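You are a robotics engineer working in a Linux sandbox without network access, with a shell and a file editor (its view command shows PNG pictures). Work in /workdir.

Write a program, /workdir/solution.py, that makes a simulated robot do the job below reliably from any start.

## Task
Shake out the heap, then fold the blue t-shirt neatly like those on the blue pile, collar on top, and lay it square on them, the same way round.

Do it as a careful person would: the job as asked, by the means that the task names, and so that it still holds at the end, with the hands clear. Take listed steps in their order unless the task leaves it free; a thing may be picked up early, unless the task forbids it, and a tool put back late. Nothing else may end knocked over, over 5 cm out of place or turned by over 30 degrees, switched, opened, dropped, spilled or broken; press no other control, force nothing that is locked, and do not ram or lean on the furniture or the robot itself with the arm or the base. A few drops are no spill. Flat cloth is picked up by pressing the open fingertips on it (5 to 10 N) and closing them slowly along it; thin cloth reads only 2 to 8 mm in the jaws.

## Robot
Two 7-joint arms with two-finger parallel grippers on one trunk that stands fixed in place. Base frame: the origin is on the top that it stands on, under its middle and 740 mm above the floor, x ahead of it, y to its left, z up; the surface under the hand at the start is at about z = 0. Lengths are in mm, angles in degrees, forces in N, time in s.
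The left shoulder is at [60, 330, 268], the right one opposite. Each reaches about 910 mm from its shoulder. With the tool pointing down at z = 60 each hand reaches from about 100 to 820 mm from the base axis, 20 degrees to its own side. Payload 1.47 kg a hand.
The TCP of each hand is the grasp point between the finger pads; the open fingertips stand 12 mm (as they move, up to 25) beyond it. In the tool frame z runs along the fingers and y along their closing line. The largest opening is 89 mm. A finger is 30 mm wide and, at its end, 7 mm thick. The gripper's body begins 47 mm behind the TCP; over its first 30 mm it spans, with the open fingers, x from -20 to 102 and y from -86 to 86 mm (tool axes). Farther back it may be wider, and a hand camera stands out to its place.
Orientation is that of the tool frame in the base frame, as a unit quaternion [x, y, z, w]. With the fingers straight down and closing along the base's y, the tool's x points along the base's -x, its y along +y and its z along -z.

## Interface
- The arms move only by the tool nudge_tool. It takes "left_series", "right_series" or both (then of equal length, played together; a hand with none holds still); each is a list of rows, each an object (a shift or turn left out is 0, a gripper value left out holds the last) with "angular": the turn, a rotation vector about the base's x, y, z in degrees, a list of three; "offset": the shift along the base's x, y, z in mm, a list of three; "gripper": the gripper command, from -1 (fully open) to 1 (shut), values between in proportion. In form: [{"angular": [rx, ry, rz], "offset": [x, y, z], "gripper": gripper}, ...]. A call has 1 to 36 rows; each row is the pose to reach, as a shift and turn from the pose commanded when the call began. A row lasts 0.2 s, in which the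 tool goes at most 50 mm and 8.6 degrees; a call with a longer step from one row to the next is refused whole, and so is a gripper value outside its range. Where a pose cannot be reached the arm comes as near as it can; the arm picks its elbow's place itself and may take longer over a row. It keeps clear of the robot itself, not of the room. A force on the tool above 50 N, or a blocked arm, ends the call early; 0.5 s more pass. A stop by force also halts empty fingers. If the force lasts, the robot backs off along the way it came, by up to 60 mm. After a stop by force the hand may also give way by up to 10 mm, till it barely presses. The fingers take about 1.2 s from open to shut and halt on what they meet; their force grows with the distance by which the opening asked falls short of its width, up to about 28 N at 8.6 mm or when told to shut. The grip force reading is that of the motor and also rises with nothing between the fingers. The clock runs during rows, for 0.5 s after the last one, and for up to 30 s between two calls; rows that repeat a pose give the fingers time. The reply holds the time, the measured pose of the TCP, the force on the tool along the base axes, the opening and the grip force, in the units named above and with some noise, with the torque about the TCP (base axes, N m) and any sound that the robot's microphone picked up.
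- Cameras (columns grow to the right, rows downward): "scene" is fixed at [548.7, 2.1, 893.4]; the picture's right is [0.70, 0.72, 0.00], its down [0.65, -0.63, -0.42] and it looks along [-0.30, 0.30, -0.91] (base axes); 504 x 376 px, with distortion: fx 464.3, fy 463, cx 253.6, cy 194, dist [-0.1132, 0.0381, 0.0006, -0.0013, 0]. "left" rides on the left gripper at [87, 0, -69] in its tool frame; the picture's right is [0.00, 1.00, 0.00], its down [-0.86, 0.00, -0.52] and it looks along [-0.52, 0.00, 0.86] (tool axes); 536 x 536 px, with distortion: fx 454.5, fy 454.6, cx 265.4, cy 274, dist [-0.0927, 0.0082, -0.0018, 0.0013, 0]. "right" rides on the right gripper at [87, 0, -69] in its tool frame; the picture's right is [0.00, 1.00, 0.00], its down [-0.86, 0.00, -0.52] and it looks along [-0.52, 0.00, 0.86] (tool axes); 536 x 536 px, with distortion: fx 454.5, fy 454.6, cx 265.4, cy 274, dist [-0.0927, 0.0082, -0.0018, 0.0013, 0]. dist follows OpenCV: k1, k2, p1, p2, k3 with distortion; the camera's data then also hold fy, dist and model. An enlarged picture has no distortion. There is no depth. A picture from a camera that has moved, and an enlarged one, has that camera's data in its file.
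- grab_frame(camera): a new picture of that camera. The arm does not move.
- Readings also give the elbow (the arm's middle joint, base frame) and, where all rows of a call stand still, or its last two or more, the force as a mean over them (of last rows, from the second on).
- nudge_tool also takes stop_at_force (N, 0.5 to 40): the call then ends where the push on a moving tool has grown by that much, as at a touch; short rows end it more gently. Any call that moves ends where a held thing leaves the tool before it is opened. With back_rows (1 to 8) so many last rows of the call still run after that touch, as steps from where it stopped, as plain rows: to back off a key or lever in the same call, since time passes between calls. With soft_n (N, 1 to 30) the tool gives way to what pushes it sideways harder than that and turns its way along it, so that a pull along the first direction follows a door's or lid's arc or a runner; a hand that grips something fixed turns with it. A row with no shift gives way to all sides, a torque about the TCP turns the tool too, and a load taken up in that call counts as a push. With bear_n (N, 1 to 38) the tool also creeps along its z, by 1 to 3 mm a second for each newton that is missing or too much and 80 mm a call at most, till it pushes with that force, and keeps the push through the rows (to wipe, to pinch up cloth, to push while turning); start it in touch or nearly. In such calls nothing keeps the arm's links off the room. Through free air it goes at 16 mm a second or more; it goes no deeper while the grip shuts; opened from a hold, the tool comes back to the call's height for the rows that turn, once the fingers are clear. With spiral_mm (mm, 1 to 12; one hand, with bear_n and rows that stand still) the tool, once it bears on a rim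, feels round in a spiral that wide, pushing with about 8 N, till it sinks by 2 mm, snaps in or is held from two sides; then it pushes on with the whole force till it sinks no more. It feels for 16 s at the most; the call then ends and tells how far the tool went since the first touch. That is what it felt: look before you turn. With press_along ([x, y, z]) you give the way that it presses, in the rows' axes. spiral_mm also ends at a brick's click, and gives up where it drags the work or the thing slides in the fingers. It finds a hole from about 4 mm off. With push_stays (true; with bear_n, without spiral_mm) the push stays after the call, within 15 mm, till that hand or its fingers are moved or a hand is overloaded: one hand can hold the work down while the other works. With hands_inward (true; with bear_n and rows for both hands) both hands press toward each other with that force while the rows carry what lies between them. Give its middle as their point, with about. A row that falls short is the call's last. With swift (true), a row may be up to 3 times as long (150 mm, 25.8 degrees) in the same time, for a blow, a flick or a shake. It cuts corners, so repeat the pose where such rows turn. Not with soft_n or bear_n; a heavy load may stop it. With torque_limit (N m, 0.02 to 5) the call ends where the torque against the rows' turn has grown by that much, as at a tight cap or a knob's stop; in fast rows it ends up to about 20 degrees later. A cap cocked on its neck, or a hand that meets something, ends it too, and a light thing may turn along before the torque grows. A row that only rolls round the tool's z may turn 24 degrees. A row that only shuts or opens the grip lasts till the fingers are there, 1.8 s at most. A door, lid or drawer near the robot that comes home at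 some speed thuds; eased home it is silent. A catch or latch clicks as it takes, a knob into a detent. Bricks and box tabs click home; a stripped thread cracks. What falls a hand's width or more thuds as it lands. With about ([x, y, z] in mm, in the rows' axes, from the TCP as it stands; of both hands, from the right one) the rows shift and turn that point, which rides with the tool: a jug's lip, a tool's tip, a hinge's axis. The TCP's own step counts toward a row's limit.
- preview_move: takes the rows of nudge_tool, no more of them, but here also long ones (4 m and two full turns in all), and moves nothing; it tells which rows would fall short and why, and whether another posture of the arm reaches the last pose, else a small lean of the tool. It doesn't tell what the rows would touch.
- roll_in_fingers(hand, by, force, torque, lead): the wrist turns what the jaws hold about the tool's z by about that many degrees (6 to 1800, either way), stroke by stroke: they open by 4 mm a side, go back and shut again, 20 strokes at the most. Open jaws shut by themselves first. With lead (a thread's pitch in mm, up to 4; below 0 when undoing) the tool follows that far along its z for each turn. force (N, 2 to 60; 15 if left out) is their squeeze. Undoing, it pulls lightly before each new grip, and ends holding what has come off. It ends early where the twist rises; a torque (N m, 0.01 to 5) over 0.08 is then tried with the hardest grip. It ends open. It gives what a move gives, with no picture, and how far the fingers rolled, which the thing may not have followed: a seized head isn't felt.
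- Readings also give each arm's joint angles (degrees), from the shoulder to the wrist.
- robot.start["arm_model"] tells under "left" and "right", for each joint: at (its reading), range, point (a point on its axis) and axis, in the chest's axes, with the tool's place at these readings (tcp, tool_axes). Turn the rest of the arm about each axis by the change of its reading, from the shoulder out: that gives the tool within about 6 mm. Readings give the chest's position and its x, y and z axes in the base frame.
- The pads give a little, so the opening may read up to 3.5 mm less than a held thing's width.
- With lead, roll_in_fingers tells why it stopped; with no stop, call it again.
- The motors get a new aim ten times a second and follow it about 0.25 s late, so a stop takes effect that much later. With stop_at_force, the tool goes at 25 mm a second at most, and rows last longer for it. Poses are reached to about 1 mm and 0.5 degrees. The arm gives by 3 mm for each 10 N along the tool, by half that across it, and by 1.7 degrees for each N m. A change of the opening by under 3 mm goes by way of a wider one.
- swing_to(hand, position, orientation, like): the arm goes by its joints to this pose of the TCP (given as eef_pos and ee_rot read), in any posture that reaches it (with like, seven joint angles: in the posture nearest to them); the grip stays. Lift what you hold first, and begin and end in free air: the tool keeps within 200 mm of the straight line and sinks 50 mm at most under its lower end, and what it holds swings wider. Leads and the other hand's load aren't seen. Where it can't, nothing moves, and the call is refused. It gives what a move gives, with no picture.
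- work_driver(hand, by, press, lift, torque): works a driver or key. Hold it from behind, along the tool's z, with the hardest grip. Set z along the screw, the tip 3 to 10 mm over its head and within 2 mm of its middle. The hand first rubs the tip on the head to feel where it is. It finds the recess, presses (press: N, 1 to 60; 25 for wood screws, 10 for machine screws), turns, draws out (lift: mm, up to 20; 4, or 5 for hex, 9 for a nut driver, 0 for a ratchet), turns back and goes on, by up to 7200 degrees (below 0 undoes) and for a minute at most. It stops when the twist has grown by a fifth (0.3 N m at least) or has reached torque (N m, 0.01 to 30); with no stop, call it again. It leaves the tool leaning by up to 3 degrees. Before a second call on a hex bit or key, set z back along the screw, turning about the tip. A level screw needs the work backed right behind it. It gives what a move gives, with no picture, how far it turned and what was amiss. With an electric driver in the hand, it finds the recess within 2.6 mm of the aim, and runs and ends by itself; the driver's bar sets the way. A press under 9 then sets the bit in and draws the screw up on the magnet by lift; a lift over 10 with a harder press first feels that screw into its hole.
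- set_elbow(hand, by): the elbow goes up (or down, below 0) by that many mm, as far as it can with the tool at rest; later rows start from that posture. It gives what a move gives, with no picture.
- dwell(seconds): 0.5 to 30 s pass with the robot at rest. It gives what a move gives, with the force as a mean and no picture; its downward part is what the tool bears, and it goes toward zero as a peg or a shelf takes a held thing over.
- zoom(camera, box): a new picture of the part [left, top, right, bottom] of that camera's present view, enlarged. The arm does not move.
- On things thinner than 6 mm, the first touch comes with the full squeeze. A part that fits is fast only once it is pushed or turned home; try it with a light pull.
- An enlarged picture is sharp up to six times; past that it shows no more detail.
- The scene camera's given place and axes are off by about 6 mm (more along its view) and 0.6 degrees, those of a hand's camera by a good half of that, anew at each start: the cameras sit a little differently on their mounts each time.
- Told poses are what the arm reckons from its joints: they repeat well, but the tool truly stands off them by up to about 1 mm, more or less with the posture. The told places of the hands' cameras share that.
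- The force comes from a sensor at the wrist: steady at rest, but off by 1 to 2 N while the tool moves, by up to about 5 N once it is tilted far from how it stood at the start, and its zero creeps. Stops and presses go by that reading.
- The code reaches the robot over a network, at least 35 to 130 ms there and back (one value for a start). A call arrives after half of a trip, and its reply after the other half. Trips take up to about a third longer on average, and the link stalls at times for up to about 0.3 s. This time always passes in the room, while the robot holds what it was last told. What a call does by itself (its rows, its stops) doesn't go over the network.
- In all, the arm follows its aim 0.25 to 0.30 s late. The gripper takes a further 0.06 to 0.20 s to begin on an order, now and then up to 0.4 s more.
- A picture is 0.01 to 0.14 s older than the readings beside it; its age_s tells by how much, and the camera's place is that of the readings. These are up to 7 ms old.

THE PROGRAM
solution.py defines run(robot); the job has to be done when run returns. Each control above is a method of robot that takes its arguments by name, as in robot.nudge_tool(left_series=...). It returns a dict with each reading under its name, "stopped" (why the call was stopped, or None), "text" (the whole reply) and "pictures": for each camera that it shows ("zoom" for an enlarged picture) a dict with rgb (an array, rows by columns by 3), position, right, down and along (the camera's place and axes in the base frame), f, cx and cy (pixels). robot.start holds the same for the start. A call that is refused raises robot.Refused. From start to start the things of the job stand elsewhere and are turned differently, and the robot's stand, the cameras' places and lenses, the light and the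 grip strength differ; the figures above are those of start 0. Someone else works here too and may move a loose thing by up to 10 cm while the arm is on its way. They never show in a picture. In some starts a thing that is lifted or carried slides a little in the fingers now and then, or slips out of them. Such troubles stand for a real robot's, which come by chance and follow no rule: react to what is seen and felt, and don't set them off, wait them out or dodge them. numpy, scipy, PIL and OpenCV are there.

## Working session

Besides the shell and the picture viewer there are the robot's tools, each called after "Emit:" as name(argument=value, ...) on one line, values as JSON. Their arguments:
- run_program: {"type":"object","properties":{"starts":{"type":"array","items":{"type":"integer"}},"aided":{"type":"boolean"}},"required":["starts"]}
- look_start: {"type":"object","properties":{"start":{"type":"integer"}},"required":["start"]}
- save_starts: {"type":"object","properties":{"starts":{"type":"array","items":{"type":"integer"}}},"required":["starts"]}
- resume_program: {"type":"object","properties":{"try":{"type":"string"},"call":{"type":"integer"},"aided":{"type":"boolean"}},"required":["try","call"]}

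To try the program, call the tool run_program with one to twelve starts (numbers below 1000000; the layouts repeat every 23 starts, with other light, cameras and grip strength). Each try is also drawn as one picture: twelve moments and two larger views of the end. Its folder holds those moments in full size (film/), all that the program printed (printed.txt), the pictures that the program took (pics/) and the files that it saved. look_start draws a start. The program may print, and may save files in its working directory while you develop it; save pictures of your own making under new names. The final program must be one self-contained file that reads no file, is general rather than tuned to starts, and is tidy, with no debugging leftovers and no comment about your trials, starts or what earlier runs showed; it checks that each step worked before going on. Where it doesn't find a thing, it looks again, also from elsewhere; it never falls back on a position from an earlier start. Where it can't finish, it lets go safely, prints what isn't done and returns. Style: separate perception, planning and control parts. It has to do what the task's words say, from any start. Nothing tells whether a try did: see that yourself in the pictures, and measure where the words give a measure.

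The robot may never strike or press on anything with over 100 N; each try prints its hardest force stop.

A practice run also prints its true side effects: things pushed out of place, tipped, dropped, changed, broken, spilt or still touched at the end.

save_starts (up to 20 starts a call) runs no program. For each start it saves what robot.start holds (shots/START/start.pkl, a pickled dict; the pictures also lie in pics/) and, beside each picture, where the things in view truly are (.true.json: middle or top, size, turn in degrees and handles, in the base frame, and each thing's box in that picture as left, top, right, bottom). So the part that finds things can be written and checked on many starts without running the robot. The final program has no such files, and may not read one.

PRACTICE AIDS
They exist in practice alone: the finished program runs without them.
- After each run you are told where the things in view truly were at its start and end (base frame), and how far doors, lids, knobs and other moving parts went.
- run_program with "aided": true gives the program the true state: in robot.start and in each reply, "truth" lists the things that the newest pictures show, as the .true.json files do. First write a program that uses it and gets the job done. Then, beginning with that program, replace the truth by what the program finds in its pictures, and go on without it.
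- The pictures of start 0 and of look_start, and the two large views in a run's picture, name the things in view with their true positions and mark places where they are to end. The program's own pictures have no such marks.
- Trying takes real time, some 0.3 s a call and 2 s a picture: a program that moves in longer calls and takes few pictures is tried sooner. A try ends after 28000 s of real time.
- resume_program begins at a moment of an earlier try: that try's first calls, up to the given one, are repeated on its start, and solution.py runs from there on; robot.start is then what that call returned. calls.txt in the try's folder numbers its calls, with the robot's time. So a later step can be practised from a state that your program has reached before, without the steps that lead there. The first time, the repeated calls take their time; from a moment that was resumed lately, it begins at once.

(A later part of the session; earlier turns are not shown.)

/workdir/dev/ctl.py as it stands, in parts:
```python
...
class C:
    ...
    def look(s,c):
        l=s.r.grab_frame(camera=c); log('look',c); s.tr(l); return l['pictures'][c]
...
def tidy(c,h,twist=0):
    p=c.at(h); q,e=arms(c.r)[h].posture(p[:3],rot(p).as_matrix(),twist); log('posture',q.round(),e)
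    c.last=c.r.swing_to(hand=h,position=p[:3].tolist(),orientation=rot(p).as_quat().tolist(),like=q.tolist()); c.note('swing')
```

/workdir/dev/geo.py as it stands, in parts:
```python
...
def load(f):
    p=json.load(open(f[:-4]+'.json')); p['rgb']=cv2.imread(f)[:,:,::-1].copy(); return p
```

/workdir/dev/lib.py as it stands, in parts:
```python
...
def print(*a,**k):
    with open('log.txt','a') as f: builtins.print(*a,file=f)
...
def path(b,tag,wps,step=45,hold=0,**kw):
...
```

View /workdir/view/a.png

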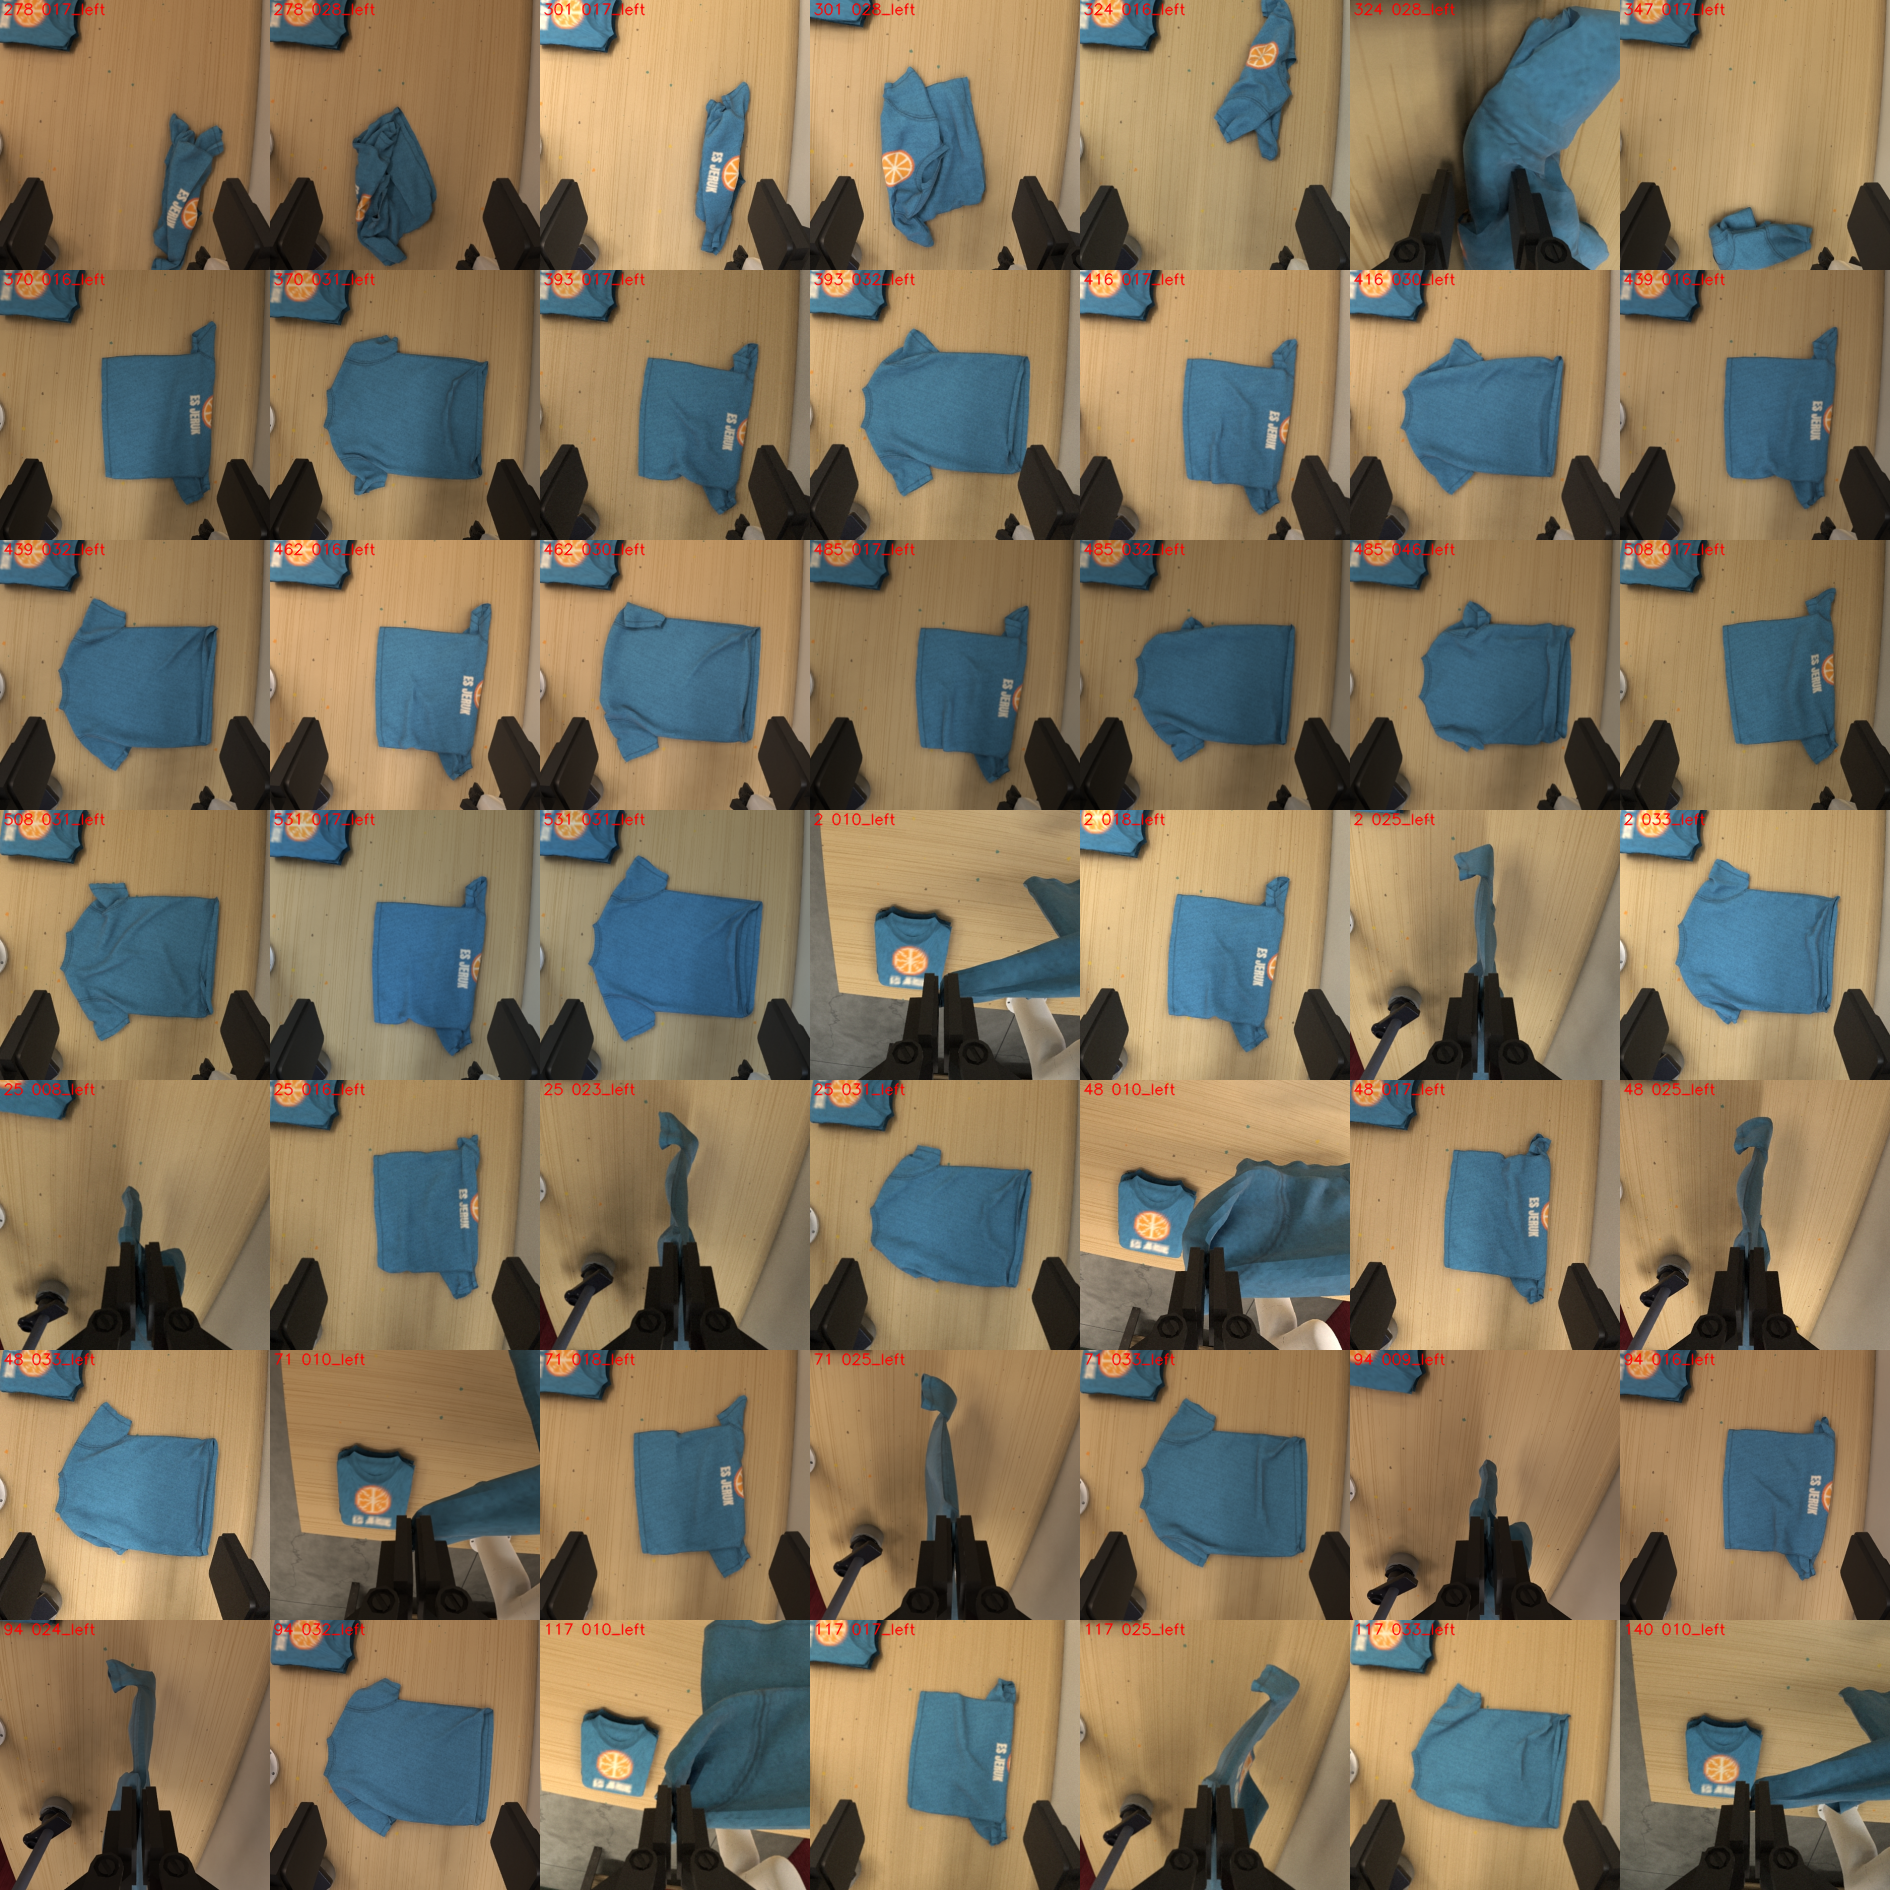

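```bash
mkdir -p /workdir/dev/parts; cd /workdir/dev/parts; cat > a_head.py <<'EOF'
"""Shake out a heaped t-shirt, fold it and lay it on the pile of folded ones.

Lengths are in mm and angles in degrees, in the robot's base frame. Places on the shirt are given as
(s, t): s runs from the neck toward the hem and t across from the middle line.
"""
import itertools
from dataclasses import dataclass, field, replace

import cv2
import numpy as np
from scipy import ndimage, optimize
from scipy.spatial.transform import Rotation

HANDS = ("left", "right")
OPEN = 89.0
CAMERA_IN_TOOL = np.array([87.0, 0.0, -69.0])
CAMERA_TILT = 31.1

# The t-shirt lying flat: half of its outline from the neck to the hem.
SHIRT_LENGTH = 445.0
SHIRT_HALF_WIDTH = 160.0
HALF_OUTLINE = np.array([(0, 50), (42, 131), (108, 244), (190, 195), (183, 160), (SHIRT_LENGTH, 160)])
OUTLINE = np.vstack([HALF_OUTLINE, HALF_OUTLINE[::-1] * [1, -1]])


class Setback(Exception):
    """A step did not work; the job goes on from a new look."""


# ---------------------------------------------------------------------------------------------------
# Geometry
# ---------------------------------------------------------------------------------------------------

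def norm(v):
    return np.linalg.norm(v, axis=-1)


def unit(v):
    return np.asarray(v, float) / max(norm(v), 1e-9)


def heading(v):
    return float(np.degrees(np.arctan2(v[1], v[0])))


def direction(angle):
    return np.stack([np.cos(np.radians(angle)), np.sin(np.radians(angle))], -1)


def wrap(angle):
    return (angle + 180.0) % 360.0 - 180.0


def other(hand):
    return HANDS[1 - HANDS.index(hand)]


def lifted(xy, z):
    xy = np.asarray(xy, float)
    return np.concatenate([xy, np.full(xy.shape[:-1] + (1,), float(z))], -1)


def densify(polygon, step):
    """Points along a closed polygon, at most step apart."""
    sides = zip(polygon, np.roll(polygon, -1, 0))
    return np.vstack([np.linspace(a, b, int(norm(b - a) / step) + 1, endpoint=False) for a, b in sides])


@dataclass
class Frame:
    """Axes on the table: s along the angle, t to the left of it."""
    origin: np.ndarray
    angle: float

    @property
    def along(self):
        return direction(self.angle)

    @property
    def across(self):
        return direction(self.angle + 90.0)

    def at(self, s, t):
        return self.origin + s * self.along + t * self.across

    def world(self, points):
        return self.origin + np.asarray(points, float) @ np.array([self.along, self.across])

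    def local(self, points):
        return (np.asarray(points, float) - self.origin) @ np.array([self.along, self.across]).T


@dataclass
class Box:
    """A rectangle on the table: from the frame's origin along s, and to both sides of it."""
    frame: Frame
    length: float
    width: float
    height: float = 0.0

    @property
    def centre(self):
        return self.frame.at(self.length / 2, 0)

    def corners(self, margin=0.0):
        a, b, t = -margin, self.length + margin, self.width / 2 + margin
        return self.frame.world([(a, -t), (b, -t), (b, t), (a, t)])

    def distance(self, points):
        """How far the points lie outside (below zero: inside)."""
        over = np.abs(self.frame.local(points) - [self.length / 2, 0]) - [self.length / 2, self.width / 2]
        return norm(np.maximum(over, 0)) + np.minimum(over.max(-1), 0)


EOF
cat > b_perception.py <<'EOF'
# ---------------------------------------------------------------------------------------------------
# Perception
# ---------------------------------------------------------------------------------------------------

def project(picture, points, on_hand):
    """Pixels of points in space, and whether each is in view (a hand's open fingers hide two corners)."""
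    rays = np.asarray(points, float) - picture["position"]
    depth = np.maximum(rays @ picture["along"], 1e-3)
    x, y = rays @ picture["right"] / depth, rays @ picture["down"] / depth
    r2 = np.minimum(x * x + y * y, 1.5)
    k1, k2, p1, p2, k3 = picture.get("dist", np.zeros(5))
    gain = 1 + r2 * (k1 + r2 * (k2 + r2 * k3))
    u = picture["cx"] + picture["f"] * (x * gain + 2 * p1 * x * y + p2 * (r2 + 2 * x * x))
    v = picture["cy"] + picture.get("fy", picture["f"]) * (y * gain + 2 * p2 * x * y + p1 * (r2 + 2 * y * y))
    rows, columns = picture["rgb"].shape[:2]
    seen = (r2 < 1.5) & (u > 1) & (u < columns - 2) & (v > 1) & (v < rows - 2)
    if on_hand:
        seen &= (np.abs(x) < 0.33) | (y < 0.15)
    return u, v, seen


def wood_colour(picture):
    """The table's colour in this picture: the median of its warm, but not orange, pixels."""
    pixels = cv2.resize(picture["rgb"], None, fx=0.25, fy=0.25, interpolation=cv2.INTER_AREA).reshape(-1, 3) + 1.0
    warmth = np.log(pixels[:, 0] / pixels[:, 2])
    usable = (warmth < 1.0) & (pixels[:, 0] > 60)
    warm = usable & (warmth > np.percentile(warmth[usable], 85) - 0.12) if usable.any() else ~usable
    return np.median(pixels[warm], 0)


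class TopView:
    """A picture redrawn as seen from straight above on a level plane, and sorted by colour."""

    def __init__(self, picture, on_hand, centre, half, height=0.0, cell=2.0):
        self.cell, self.height = cell, height
        self.corner = np.asarray(centre, float) - half
        self.camera = np.asarray(picture["position"], float)
        steps = np.arange(0.0, 2 * half, cell)
        self.xy = self.corner + np.stack(np.meshgrid(steps, steps), -1)
        u, v, self.seen = project(picture, lifted(self.xy, height), on_hand)
        source = cv2.GaussianBlur(picture["rgb"].astype(np.float32), (0, 0), 0.4 * cell) + 1.0
        self.rgb = cv2.remap(source, u.astype(np.float32), v.astype(np.float32), cv2.INTER_LINEAR,
                             borderMode=cv2.BORDER_REPLICATE)
        red, green, blue = np.moveaxis(self.rgb / wood_colour(picture), -1, 0)
        self.warmth = np.log(red / blue)
        self.brightness = (red + green + blue) / 3
        self.blue = self.seen & (self.warmth < -0.65) & (green > 1.35 * red) & (blue > 0.25)
        self.orange = self.seen & (self.warmth > 0.3) & (red > 1.12 * green) & (red > 0.6)

    def cells(self, points):
        return (np.asarray(points, float) - self.corner) / self.cell

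    def sample(self, image, points):
        x, y = np.moveaxis(self.cells(points), -1, 0)
        return ndimage.map_coordinates(image.astype(np.float32), [y, x], order=1, mode="nearest")

    def disk(self, radius):
        size = 2 * max(1, round(radius / self.cell)) + 1
        return cv2.getStructuringElement(cv2.MORPH_ELLIPSE, (size, size))

    def patches(self, allowed):
        """The pieces of blue cloth, print included, the largest first."""
        mask = cv2.morphologyEx((self.blue & allowed).astype(np.uint8), cv2.MORPH_OPEN, self.disk(2))
        print_marks = (self.orange & allowed).astype(np.uint8)
        mask = cv2.morphologyEx(mask | print_marks, cv2.MORPH_CLOSE, self.disk(5))
        labels, count = ndimage.label(ndimage.binary_fill_holes(mask))
        found = [labels == i + 1 for i in range(count)]
        found = [Patch(self, m) for m in found if (m & self.blue).sum() * self.cell ** 2 > 2500]
        return sorted(found, key=lambda patch: -patch.area)


class Patch:
    """One connected piece of cloth in a top view."""

    def __init__(self, view, mask):
        self.view, self.mask = view, mask
        self.points = view.xy[mask]
        self.area = len(self.points) * view.cell ** 2
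        self.centre = self.points.mean(0)
        contours = cv2.findContours(mask.astype(np.uint8), cv2.RETR_EXTERNAL, cv2.CHAIN_APPROX_NONE)[0]
        self.outline = max(contours, key=len)[:, 0] * view.cell + view.corner
        inside = ndimage.distance_transform_edt(np.pad(mask, 1))[1:-1, 1:-1]
        self.depth = np.where(mask, inside - 0.5, 0.5 - ndimage.distance_transform_edt(~mask)) * view.cell
        self.whole = bool(np.all(view.seen[(self.depth > -6) & (self.depth <= 0)])
                          and not (mask[[0, -1]].any() or mask[:, [0, -1]].any()))
        pale = cv2.blur((mask & ~view.blue & (self.depth > 5) & (view.brightness > 0.7)).astype(np.float32), (3, 3)) > 0.4
        orange = cv2.morphologyEx((mask & view.orange).astype(np.uint8), cv2.MORPH_CLOSE, view.disk(8))
        self.emblem = view.xy[orange > 0]
        self.lettering = view.xy[pale & (cv2.dilate(orange, view.disk(12)) == 0)]

    def depth_at(self, points):
        """How far the points lie inside the cloth (below zero: outside)."""
        return self.view.sample(self.depth, points)

    def shows_print(self):
        return (len(self.emblem) + len(self.lettering)) * self.view.cell ** 2 > 300

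    def extreme(self, way, band=6.0):
        """The middle of the part of the outline that lies farthest along a direction."""
        reach = self.outline @ way
        return self.outline[reach > reach.max() - band].mean(0)

    def corners(self, tolerance=7.0):
        """The outline's convex corners."""
        polygon = cv2.approxPolyDP(self.outline.astype(np.float32), tolerance, True)[:, 0].astype(float)
        ring = 20.0 * direction(np.arange(0, 360, 15))
        return [p for p in polygon if (self.depth_at(p + ring) > 0).mean() < 0.42]


@dataclass
class Table:
    """The table top as half planes (outward normal, offset); walls are the edges with no drop behind."""
    edges: list
    walls: list

    def inside(self, points):
        return np.min([offset - points @ normal for normal, offset in self.edges], 0)

    def wall_distance(self, points):
        return np.min([offset - points @ normal for normal, offset in self.walls]
                      + [np.full(points.shape[:-1], 1e4)], 0)


def find_table(pictures):
    """Fit a rectangle to what looks like wood in the (picture, on_hand) pairs, and tell walls from drops."""
    views = [TopView(picture, on_hand, (250, 0), 1000, cell=8.0) for picture, on_hand in pictures]
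    scores = [np.where(v.seen & ~v.blue & (v.brightness > 0.22), np.clip((v.warmth + 0.15) / 0.05, -1, 1), np.nan)
              for v in views]
    judged = np.isfinite(scores)
    wood = np.where(judged, scores, -1).max(0)
    share = np.nansum(scores, 0) / np.maximum(judged.sum(0), 1)
    known = judged.any(0)
    points, score = views[0].xy[known], (0.6 * wood + 0.4 * share)[known]

    def best_rectangle(angle):
        bins = np.arange(-1500, 1500, 6.0)
        frame = Frame(np.zeros(2), angle)
        counts = np.histogram2d(*frame.local(points).T, bins=(bins, bins), weights=score)[0]
        middle = int(np.searchsorted(bins, 0))
        spans = [slice(middle - 40, middle + 40)] * 2
        for axis in (0, 1) * 3:
            profile = counts[:, spans[1]].sum(1) if axis == 0 else counts[spans[0]].sum(0)
            total = np.r_[0, np.cumsum(profile + 1e-3)]
            end = int(np.argmax(total - np.minimum.accumulate(total)))
            spans[axis] = slice(int(np.argmin(total[:end + 1])), end)
        edges = [(direction(angle + turn), offset) for turn, offset in (
            (0, bins[spans[0].stop]), (180, -bins[spans[0].start]),
            (90, bins[spans[1].stop]), (270, -bins[spans[1].start]))]
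        return counts[spans[0], spans[1]].sum(), angle, edges

    rough = max(map(best_rectangle, np.arange(0, 90, 3.0)), key=lambda fit: fit[0])[1]
    edges = max(map(best_rectangle, rough + np.arange(-2, 2.1, 0.5)), key=lambda fit: fit[0])[2]
    walls = []
    for i, (normal, offset) in enumerate(edges):
        beyond = views[0].xy @ normal - offset
        strip = (beyond > 15) & (beyond < 90) & (Table(edges[:i] + edges[i + 1:], []).inside(views[0].xy) > 0)
        shades = np.concatenate([v.brightness[strip & v.seen] for v in views])
        if len(shades) > 50 and np.median(shades) > 0.72:
            walls.append((normal, offset))
    return Table(edges, walls)


def fit_box(patch, angle, spread=12.0):
    """The rectangle along the patch's straight edges, with its s axis near the given angle."""
    def edges_at(turn):
        local = Frame(patch.centre, turn).local(patch.outline)
        size = np.ptp(local, axis=0)
        middle = (local.max(0) + local.min(0)) / 2
        found, scatter = [], 0.0
        for axis, sign in itertools.product((0, 1), (-1, 1)):
            on_edge = ((np.abs(local[:, 1 - axis] - middle[1 - axis]) < 0.36 * size[1 - axis])
                       & (sign * (local[:, axis] - middle[axis]) > 0))
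            values = sign * local[on_edge, axis] if on_edge.any() else size[axis:axis + 1] / 2
            neckline = axis == 0 and sign < 0
            found.append(sign * (np.percentile(values, 90 if neckline else 50) + patch.view.cell / 2))
            scatter += 0.0 if neckline else np.abs(values - np.median(values)).mean()
        return scatter, turn, found

    _, turn, (top, bottom, right, left) = min(map(edges_at, angle + np.arange(-spread, spread + 0.1, 0.5)),
                                              key=lambda fit: fit[0])
    return Box(Frame(Frame(patch.centre, turn).at(top, (left + right) / 2), turn), bottom - top, left - right)


def folded_shirt(patch):
    """The box of a folded shirt that lies print up, s from the collar on; None if the patch is no such thing."""
    if min(len(patch.emblem), len(patch.lettering)) * patch.view.cell ** 2 < 500:
        return None
    box = fit_box(patch, heading(patch.lettering.mean(0) - patch.emblem.mean(0)))
    filled = 0.85 < patch.area / (box.length * box.width) < 1.12
    return replace(box, height=patch.view.height) if filled and 1.0 < box.length / box.width < 1.5 else None


def emblem_height(first, second):
    """The emblem's height from two views of it: where the two lines of sight come nearest."""
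    rows, values = [], []
    for patch in (first, second):
        ray = unit(lifted(emblem_centre(patch), patch.view.height) - patch.view.camera)
        rows.append(np.eye(3) - np.outer(ray, ray))
        values.append(rows[-1] @ patch.view.camera)
    return float(np.linalg.lstsq(np.vstack(rows), np.concatenate(values), rcond=None)[0][2])


def emblem_centre(patch):
    moments = cv2.moments(cv2.convexHull(patch.emblem.astype(np.float32)))
    return np.array([moments["m10"], moments["m01"]]) / moments["m00"]


def find_hem(patch):
    """A frame at the middle of the hem with s pointing out of the shirt, and the hem's width; or None."""
    best, best_misfit = None, 7.0
    for a, b in itertools.permutations(patch.corners(), 2):
        width = norm(a - b)
        if not 0.85 < width / (2 * SHIRT_HALF_WIDTH) < 1.1:
            continue
        frame = Frame((a + b) / 2, heading(a - b) - 90)
        side = np.linspace(-150, -15, 10)
        edges = ([(0, t) for t in np.linspace(-0.45, 0.45, 15) * width],
                 [(s, width / 2) for s in side], [(s, -width / 2) for s in side])
        misfit = np.mean([np.abs(patch.depth_at(frame.world(edge))).mean() for edge in edges])
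        if misfit < best_misfit and patch.depth_at(frame.at(-80, 0)[None])[0] > 40:
            best, best_misfit = (frame, width), misfit
    return best


EOF
cd /workdir; cat > dev/build.sh <<'EOF'
#!/bin/bash
cd /workdir/dev; cat parts/*.py > main.py
EOF
chmod +x dev/build.sh; dev/build.sh
cat > dev/t_table.py <<'EOF'
import sys,glob,time,json; sys.path.insert(0,'/workdir/dev')
from main import *; from geo import load
T=[]
for d in sorted(glob.glob('/workdir/runs/020_*')):
    fs=sorted(glob.glob(d+'/pics/*.png')); pics=[(load(f),'scene' not in f) for f in fs]
    t=time.time(); tb=find_table(pics); dt=time.time()-t
    print(d[-4:],round(dt,2),[(round(heading(n),1),round(o),'W' if any(o==w[1] and (n==w[0]).all() for w in tb.walls) else '') for n,o in tb.edges])
    vs=[TopView(p,h,(250,0),1000,cell=5.) for p,h in pics]
    w=np.array([v.seen&(v.brightness>.22) for v in vs],float); im=(np.array([v.rgb for v in vs])*w[...,None]).sum(0)/np.maximum(w.sum(0),1)[...,None]
    im=im.astype(np.uint8)[:,:,::-1].copy()
    for n,o in tb.edges:
        p=[vs[0].cells(n*o+k*np.array([-n[1],n[0]])).astype(int) for k in(-1500,1500)]
        cv2.line(im,tuple(p[0]),tuple(p[1]),(0,0,255) if any(o==w[1] and (n==w[0]).all() for w in tb.walls) else (0,255,0),1)
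    T.append(im[::-1])
cv2.imwrite('/workdir/view/a.png',np.vstack([np.hstack(T[i:i+4]) for i in range(0,12,4)]))
EOF
python3 dev/t_table.py
```

```text
2300 0.24 [(45.0, 756, 'W'), (-135.0, 1500, ''), (135.0, 252, 'W'), (-45.0, 546, 'W')]
2301 0.26 [(44.5, 750, 'W'), (-135.5, 534, ''), (134.5, 264, 'W'), (-45.5, 540, 'W')]
2302 0.19 [(46.0, 852, ''), (-134.0, 582, ''), (136.0, 228, 'W'), (-44.0, 558, 'W')]
2303 0.26 [(44.5, 462, ''), (-135.5, 342, 'W'), (134.5, 558, ''), (-45.5, 852, '')]
2304 0.22 [(45.0, 858, ''), (-135.0, 498, ''), (135.0, 246, ''), (-45.0, 552, 'W')]
2305 0.23 [(0.0, 750, 'W'), (180.0, 48, 'W'), (90.0, 756, ''), (-90.0, 714, 'W')]
2306 0.22 [(45.0, 762, ''), (-135.0, 1500, ''), (135.0, 240, ''), (-45.0, 564, 'W')]
2308 0.23 [(45.0, 660, ''), (-135.0, 1500, ''), (135.0, 246, 'W'), (-45.0, 552, 'W')]
2309 0.22 [(45.0, 852, 'W'), (-135.0, 1500, ''), (135.0, 246, 'W'), (-45.0, 546, 'W')]
2310 0.25 [(45.0, 750, ''), (-135.0, 684, ''), (135.0, 246, 'W'), (-45.0, 552, 'W')]
2317 0.23 [(45.0, 948, ''), (-135.0, 492, ''), (135.0, 252, 'W'), (-45.0, 546, 'W')]
2319 0.25 [(45.0, 954, 'W'), (-135.0, 522, ''), (135.0, 258, 'W'), (-45.0, 552, 'W')]
```

View /workdir/view/a.png

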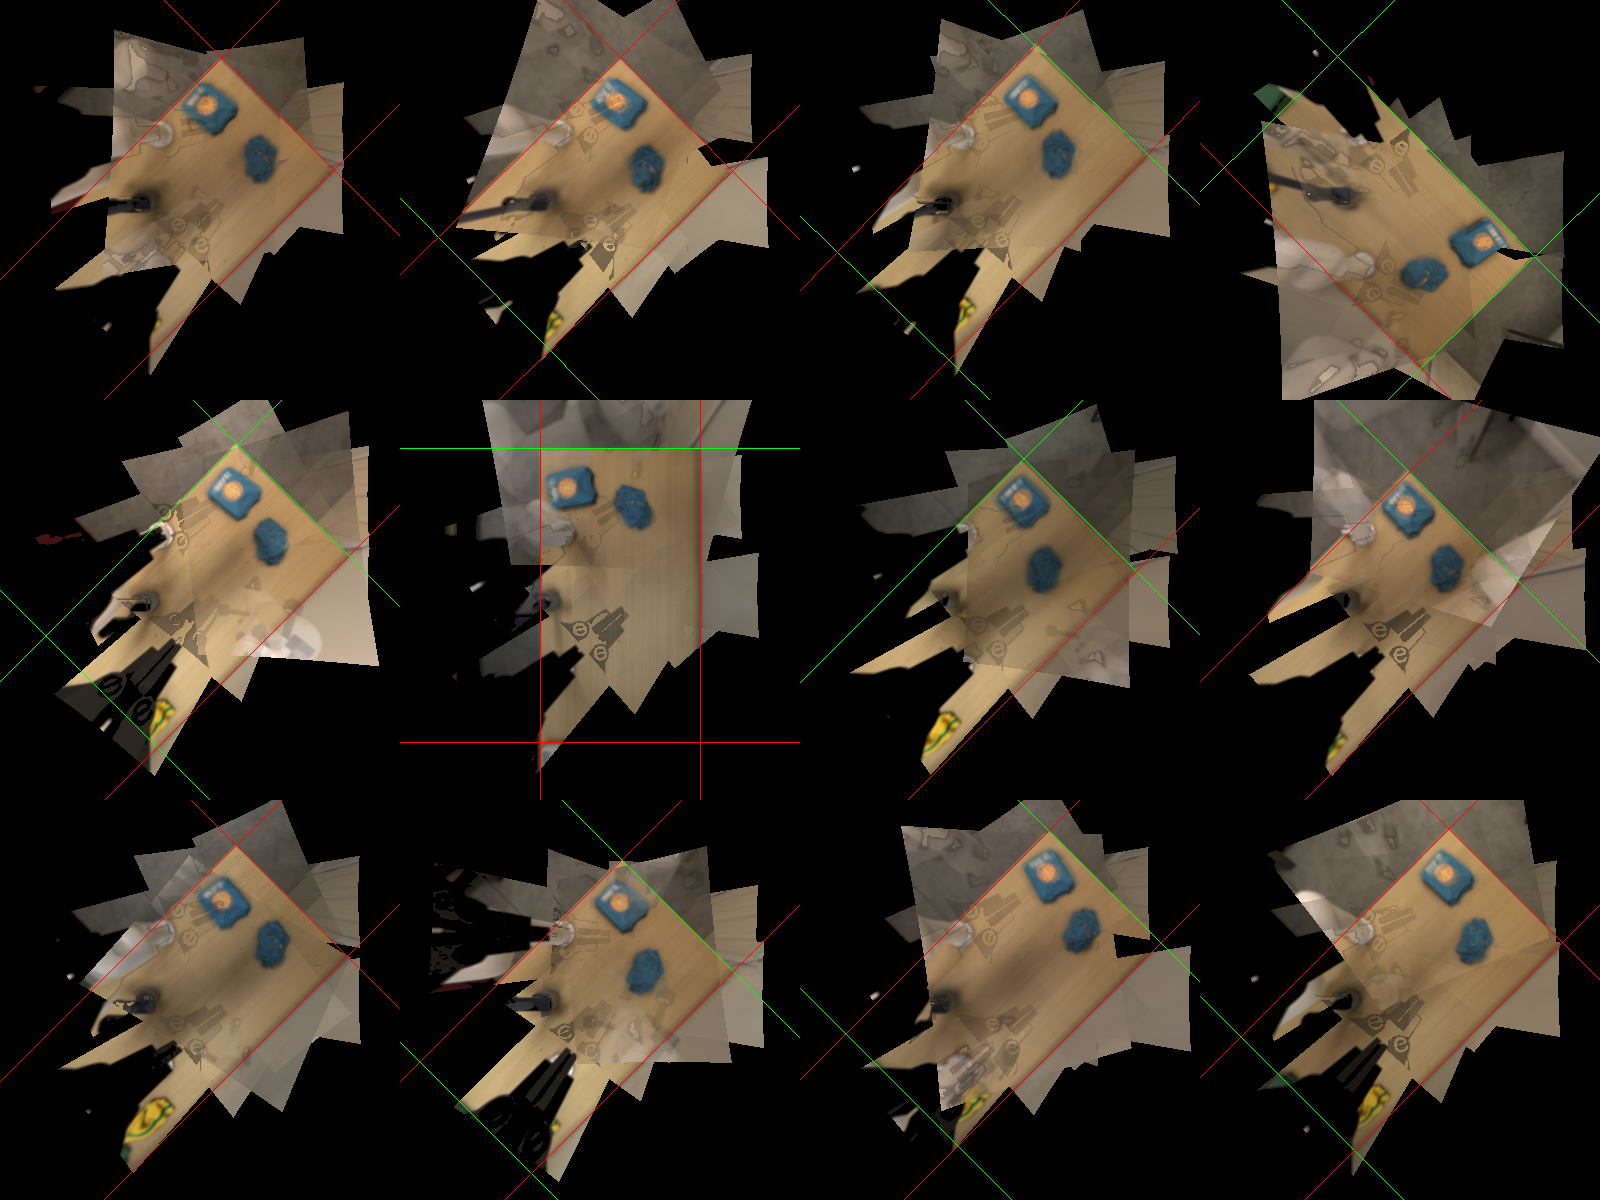

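```bash
cd /workdir; cat > dev/t_wall.py <<'EOF'
import sys,glob,time,json; sys.path.insert(0,'/workdir/dev')
from main import *; from geo import load
for d in sorted(glob.glob('/workdir/runs/020_*')):
    fs=sorted(glob.glob(d+'/pics/*.png')); pics=[(load(f),'scene' not in f) for f in fs]
    tb=find_table(pics); edges=tb.edges
    views=[TopView(p,h,(250,0),1000,cell=8.) for p,h in pics]; out=[]
    for i,(normal,offset) in enumerate(edges):
        beyond = views[0].xy @ normal - offset
        strip = (beyond > 15) & (beyond < 90) & (Table(edges[:i] + edges[i + 1:], []).inside(views[0].xy) > 0)
        sh=np.concatenate([(v.rgb[...,0]/wood_colour(p[0])[0])[strip&v.seen] for v,p in zip(views,pics)])
        out.append((round(heading(normal)),len(sh),np.percentile(sh,[25,50,75]).round(2).tolist() if len(sh) else 0))
    print(d[-4:],out)
EOF
python3 dev/t_wall.py
```

```text
2300 [(45, 2332, [0.58, 0.61, 0.67]), (-135, 0, 0), (135, 3766, [0.62, 0.67, 0.85]), (-45, 1618, [0.91, 0.94, 0.96])]
2301 [(44, 3163, [0.6, 0.64, 0.68]), (-136, 700, [0.17, 0.18, 0.19]), (134, 5004, [0.55, 0.65, 0.7]), (-45, 1730, [0.92, 0.97, 0.99])]
2302 [(46, 2086, [0.54, 0.59, 0.66]), (-134, 420, [0.16, 0.17, 0.18]), (136, 4154, [0.54, 0.61, 0.63]), (-44, 1126, [0.89, 0.92, 0.94])]
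2303 [(44, 2632, [0.49, 0.55, 0.57]), (-136, 4447, [0.79, 0.84, 0.99]), (134, 526, [0.12, 0.17, 0.23]), (-45, 2096, [0.54, 0.59, 0.62])]
2304 [(45, 4238, [0.53, 0.59, 0.77]), (-135, 679, [0.22, 0.24, 0.25]), (135, 2630, [0.48, 0.57, 0.61]), (-45, 3607, [0.98, 1.02, 1.08])]
2305 [(0, 3198, [0.83, 0.86, 0.92]), (180, 3415, [0.34, 0.6, 0.84]), (90, 3354, [0.54, 0.58, 0.82]), (-90, 76, [0.74, 0.85, 0.92])]
2306 [(45, 3835, [0.51, 0.55, 0.64]), (-135, 0, 0), (135, 2152, [0.54, 0.58, 0.62]), (-45, 3564, [0.91, 0.94, 0.97])]
2308 [(45, 4934, [0.56, 0.6, 0.67]), (-135, 0, 0), (135, 3436, [0.6, 0.65, 0.71]), (-45, 1772, [0.96, 0.98, 1.01])]
2309 [(45, 1546, [0.51, 0.64, 0.71]), (-135, 0, 0), (135, 4275, [0.57, 0.66, 1.19]), (-45, 4591, [0.93, 0.96, 0.99])]
2310 [(45, 3383, [0.53, 0.56, 0.78]), (-135, 24, [0.24, 0.26, 0.28]), (135, 1946, [0.6, 0.63, 0.68]), (-45, 2823, [0.9, 0.93, 0.97])]
2317 [(45, 2057, [0.57, 0.6, 0.63]), (-135, 764, [0.18, 0.19, 0.2]), (135, 4676, [0.54, 0.6, 0.63]), (-45, 4107, [0.92, 0.95, 0.99])]
2319 [(45, 2762, [0.55, 0.6, 0.67]), (-135, 638, [0.16, 0.19, 0.19]), (135, 4642, [0.53, 0.64, 0.68]), (-45, 1269, [0.94, 0.96, 0.98])]
```

```bash
cd /workdir; python3 - <<'EOF'
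p='dev/parts/b_perception.py'; s=open(p).read()
s=s.replace("self.brightness = (red + green + blue) / 3","self.brightness = red")
s=s.replace("len(shades) > 50 and np.median(shades) > 0.72","len(shades) > 300 and np.median(shades) > 0.76")
open(p,'w').write(s)
EOF
dev/build.sh; cat > dev/t_pile.py <<'EOF'
import sys,glob,time,json; sys.path.insert(0,'/workdir/dev')
from main import *; from geo import load
T=[]
for d in sorted(glob.glob('/workdir/runs/020_*')):
    n=int(d[-4:])%23; tr=[]
    for f in glob.glob(f'/workdir/shots/{n}/pics/*.true.json'): tr+=json.load(open(f))['things']
    top=[t for t in tr if t['name'].startswith('folded') and t['centre'][2]>25][0]
    c=np.array(top['centre'][:2]); out=[]; good=[]
    for f in sorted(glob.glob(d+'/pics/*.png')):
        p=load(f); v=TopView(p,'scene' not in f,c,200,42.,cell=1.5)
        for pa in v.patches(np.ones_like(v.seen))[:1]:
            b=folded_shirt(pa)
            if b and pa.whole:
                out.append((f.split('/')[-1][2:-4],b.frame.local(c).round().astype(int).tolist(),round(wrap(b.frame.angle-top['yaw']+90),1),round(b.length),round(b.width))); good.append((v,pa,b))
    print(n,out)
    if good:
        v,pa,b=good[-1] if n%2 else good[0]; im=v.rgb.astype(np.uint8)[:,:,::-1].copy()
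        for pts,col in((pa.emblem,(0,0,255)),(pa.lettering,(0,255,0)),(pa.outline,(255,0,255))):
            q=v.cells(pts).round().astype(int); im[q[:,1],q[:,0]]=im[q[:,1],q[:,0]]*.4+np.array(col)*.6
        cv2.polylines(im,[v.cells(b.corners()).round().astype(np.int32)],True,(0,255,255)); T.append(cv2.resize(im[::-1],None,fx=1.5,fy=1.5))
while len(T)%4: T.append(T[0]*0)
cv2.imwrite('/workdir/view/a.png',np.vstack([np.hstack(T[i:i+4]) for i in range(0,len(T),4)]))
EOF
python3 dev/t_pile.py
```

```text
0 [('4_left', [117, 6], np.float64(-0.3), 223, 179), ('6_scene', [120, -9], np.float64(-0.8), 227, 178), ('0_scene', [121, -9], np.float64(-0.3), 227, 178)]
1 [('0_scene', [114, -6], np.float64(-0.2), 228, 177), ('2_left', [105, 2], np.float64(0.1), 215, 179), ('4_scene', [113, -6], np.float64(-0.6), 228, 177), ('8_scene', [113, -6], np.float64(-0.2), 228, 177)]
2 [('0_scene', [132, -12], np.float64(0.1), 221, 175), ('4_scene', [132, -12], np.float64(-0.0), 221, 175), ('6_left', [110, 5], np.float64(0.2), 217, 175), ('8_scene', [132, -12], np.float64(0.2), 221, 175)]
3 []
4 [('0_scene', [113, -4], np.float64(0.3), 217, 175), ('4_scene', [113, -3], np.float64(0.3), 216, 177), ('8_scene', [113, -3], np.float64(0.3), 216, 177)]
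5 [('2_left', [133, 3], np.float64(0.0), 228, 175), ('4_scene', [107, -1], np.float64(0.3), 218, 180), ('8_scene', [107, -1], np.float64(0.0), 218, 180)]
6 [('0_scene', [121, 4], np.float64(-0.2), 222, 179), ('2_left', [120, -1], np.float64(0.8), 217, 180), ('5_scene', [121, 4], np.float64(-0.3), 222, 180), ('9_scene', [120, 4], np.float64(-0.3), 222, 180)]
8 [('0_scene', [113, 1], np.float64(-0.1), 226, 181), ('4_left', [119, 13], np.float64(0.7), 220, 182), ('6_scene', [113, 1], np.float64(0.0), 225, 181), ('0_scene', [113, 1], np.float64(0.1), 225, 181)]
9 [('2_left', [112, 3], np.float64(-0.2), 216, 180)]
10 []
17 [('0_scene', [120, -2], np.float64(0.1), 228, 179), ('4_scene', [120, -2], np.float64(0.2), 228, 179), ('6_left', [110, -5], np.float64(0.3), 216, 175), ('8_scene', [120, -2], np.float64(0.1), 228, 179)]
19 [('0_scene', [116, 1], np.float64(-1.3), 227, 177), ('4_scene', [116, 1], np.float64(-0.8), 227, 177), ('6_left', [107, -1], np.float64(-0.8), 215, 175), ('8_scene', [116, 1], np.float64(-1.3), 227, 177)]
```

View /workdir/view/a.png

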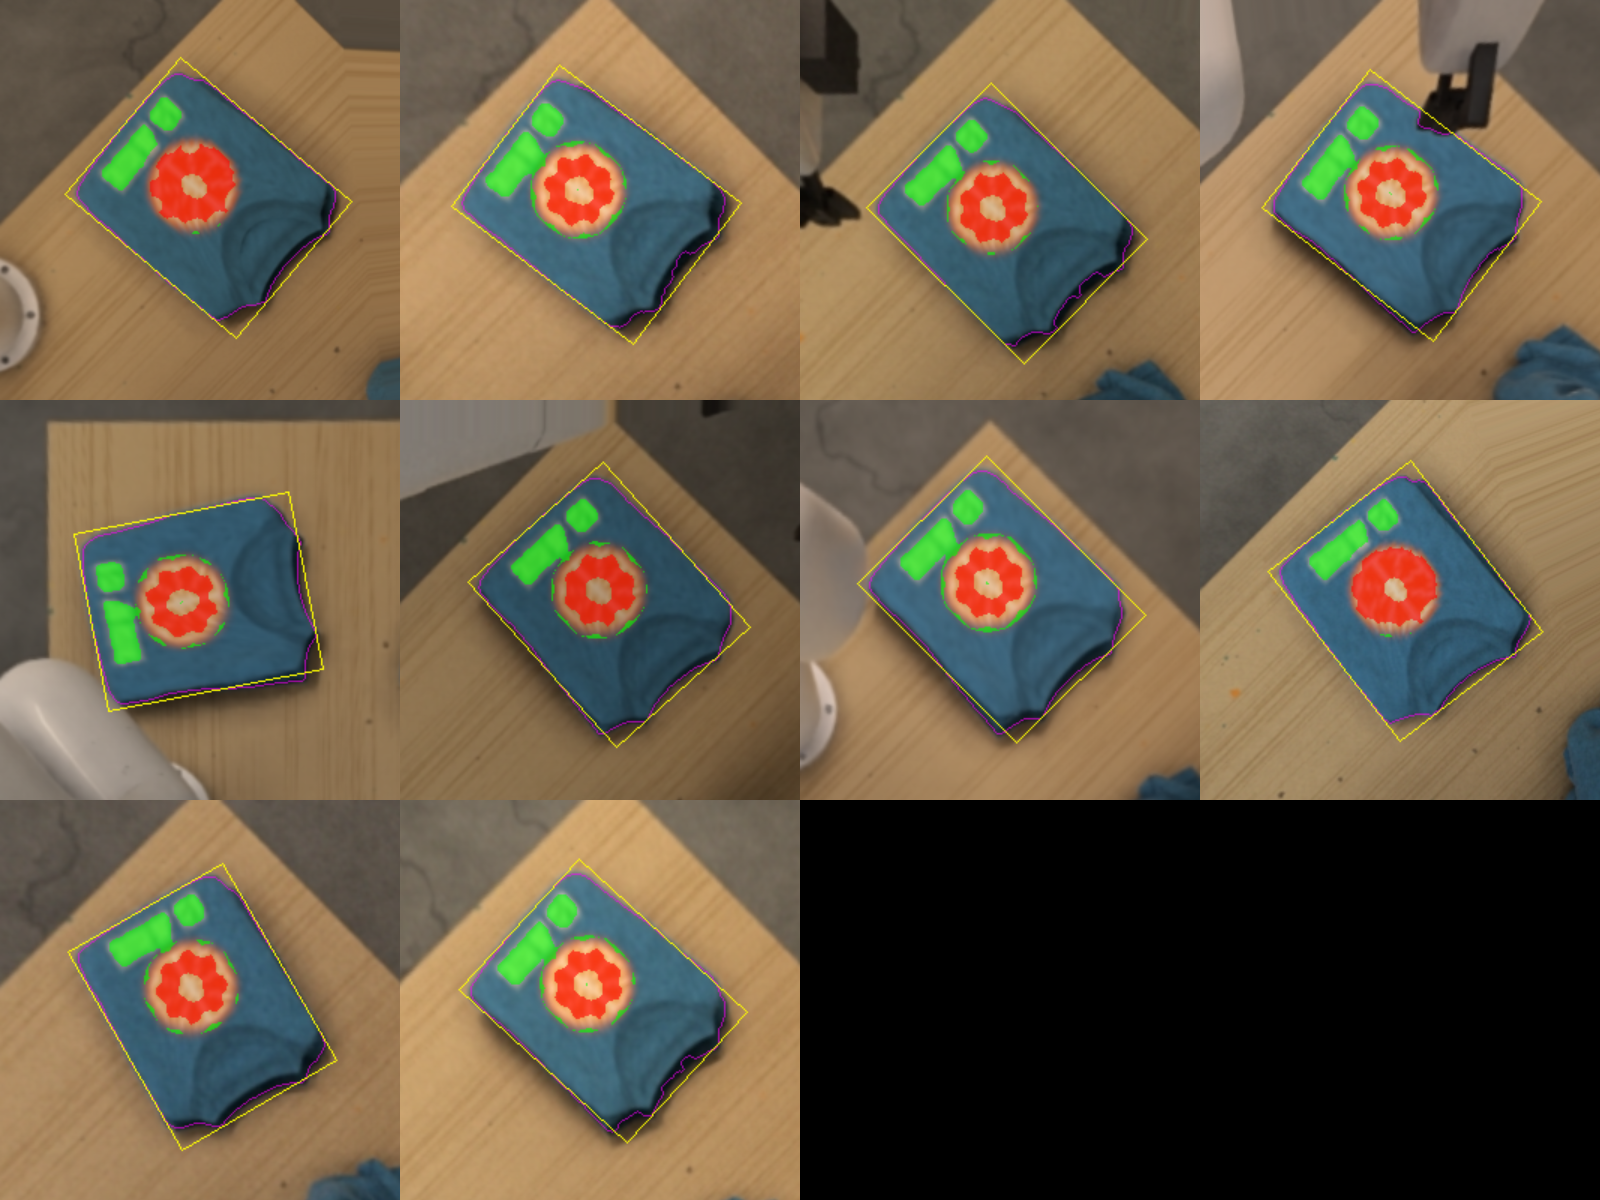

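```bash
cd /workdir; cat >> dev/parts/b_perception.py <<'EOF'
@dataclass
class SpreadShirt:
    """A shirt that lies open: its frame at the neck, and per side (+1, -1) where its parts are."""
    frame: Frame
    misfit: float
    sleeve_share: dict
    cuff: dict
    hem_corner: dict


def find_spread_shirt(patch, hem):
    """Fit the flat shirt's neck, shoulders and sides to a patch whose hem is known."""
    half = np.vstack([np.linspace((4, 10), (0, 50), 4), np.linspace((0, 50), (42, 131), 6),
                      np.linspace((220, SHIRT_HALF_WIDTH), (400, SHIRT_HALF_WIDTH), 10)])
    model = np.vstack([half, half * [1, -1]])
    length = -hem.local(patch.outline)[:, 0].min()
    fit = optimize.least_squares(lambda x: patch.depth_at(Frame(x[:2], x[2]).world(model)),
                                 [*hem.at(-length, 0), hem.angle], loss="soft_l1", f_scale=4.0,
                                 x_scale=[1, 1, 0.3], diff_step=1e-3)
    frame = Frame(fit.x[:2], fit.x[2])
    outline = frame.local(patch.outline)
    sleeve = np.array([(s, t) for s in range(60, 200, 6) for t in range(172, 245, 6)
                       if cv2.pointPolygonTest(OUTLINE.astype(np.float32), (s, t), False) > 0])
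    shirt = SpreadShirt(frame, float(np.abs(fit.fun).mean()), {}, {}, {})
    for side in (1, -1):
        mirrored = outline * [1, side]
        s, t = (frame.local(patch.points) * [1, side]).T
        shirt.sleeve_share[side] = ((t > 170) & (s < 260)).sum() * patch.view.cell ** 2 / (36 * len(sleeve))
        upper = mirrored[mirrored[:, 0] < 260]
        shirt.cuff[side] = upper[upper[:, 1] > upper[:, 1].max() - 4].mean(0)
        shirt.hem_corner[side] = mirrored[np.argmax(mirrored.sum(1))]
    return shirt


EOF
dev/build.sh; cat > dev/t_flat.py <<'EOF'
import sys,glob,time,json; sys.path.insert(0,'/workdir/dev')
from main import *; from geo import load
T=[]
for f in sys.argv[1:]:
    p=load(f)
    if p['along'][2]>-.97: continue
    v=TopView(p,True,p['position'][:2],400,3.)
    ps=v.patches(norm(v.xy-[404,491])>140)
    if not ps: continue
    pa=ps[0]; im=v.rgb.astype(np.uint8)[:,:,::-1].copy(); P=lambda q:v.cells(q).round().astype(np.int32)
    cv2.polylines(im,[P(pa.outline)],True,(255,0,255)); h=find_hem(pa); txt=f"{f.split('/')[1].split('start')[1]} {f.split('/')[-1][:3]} A{pa.area/1000:.0f} {'' if pa.whole else 'CUT'} {'P' if pa.shows_print() else ''}"; t2=''
    for c in pa.corners(): cv2.circle(im,tuple(P(c)),3,(0,255,255),1)
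    if h:
        cv2.line(im,tuple(P(h[0].at(0,h[1]/2))),tuple(P(h[0].at(0,-h[1]/2))),(0,0,255),2)
        if not pa.shows_print():
            s=find_spread_shirt(pa,h[0]); cv2.polylines(im,[P(s.frame.world(OUTLINE))],True,(0,255,0))
            t2=f"m{s.misfit:.1f} sl{s.sleeve_share[1]:.2f} {s.sleeve_share[-1]:.2f} L{s.hem_corner[1][0]:.0f} {s.hem_corner[-1][0]:.0f}"
            print(txt,t2,s.cuff[1].round(),s.cuff[-1].round(),s.hem_corner[1].round(),s.hem_corner[-1].round())
    im=im[::-1][45:-45,45:-45].copy(); cv2.putText(im,txt,(2,14),0,.5,(0,0,0),1,16); cv2.putText(im,t2,(2,30),0,.5,(0,0,0),1,16); T.append(im)
while len(T)%6: T.append(T[0]*0)
cv2.imwrite('/workdir/view/a.png',np.vstack([np.hstack(T[i:i+6]) for i in range(0,len(T),6)]))
EOF
python3 dev/t_flat.py $(ls runs/019_start*/pics/*left.png runs/009_start{2,25,71,94}/pics/*left.png| grep -v 000_)
```

```text
2 033 A131 CUT  m2.6 sl0.79 0.23 L413 407 [ 91. 227.] [149. 199.] [413. 159.] [407. 147.]
25 031 A119 CUT  m5.0 sl0.20 0.00 L397 394 [118. 187.] [196. 156.] [397. 156.] [394. 149.]
94 032 A134 CUT  m3.0 sl0.44 0.30 L422 416 [132. 207.] [168. 203.] [422. 156.] [416. 150.]
370 031 A132 CUT  m1.7 sl0.47 0.54 L413 413 [147. 201.] [102. 220.] [413. 155.] [413. 149.]
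393 032 A136 CUT  m2.6 sl0.36 0.68 L423 416 [123. 210.] [117. 228.] [423. 154.] [416. 150.]
439 032 A132 CUT  m1.9 sl0.81 0.53 L412 392 [ 94. 229.] [143. 219.] [412. 159.] [392. 151.]
462 030 A133 CUT  m5.1 sl0.24 0.68 L412 402 [ 69. 193.] [ 85. 224.] [412. 151.] [402. 148.]
485 032 A122 CUT  m3.1 sl0.00 0.35 L404 400 [137. 166.] [123. 210.] [404. 159.] [400. 151.]
531 031 A146 CUT  m2.5 sl1.01 1.12 L435 423 [101. 241.] [112. 246.] [435. 151.] [423. 150.]
```

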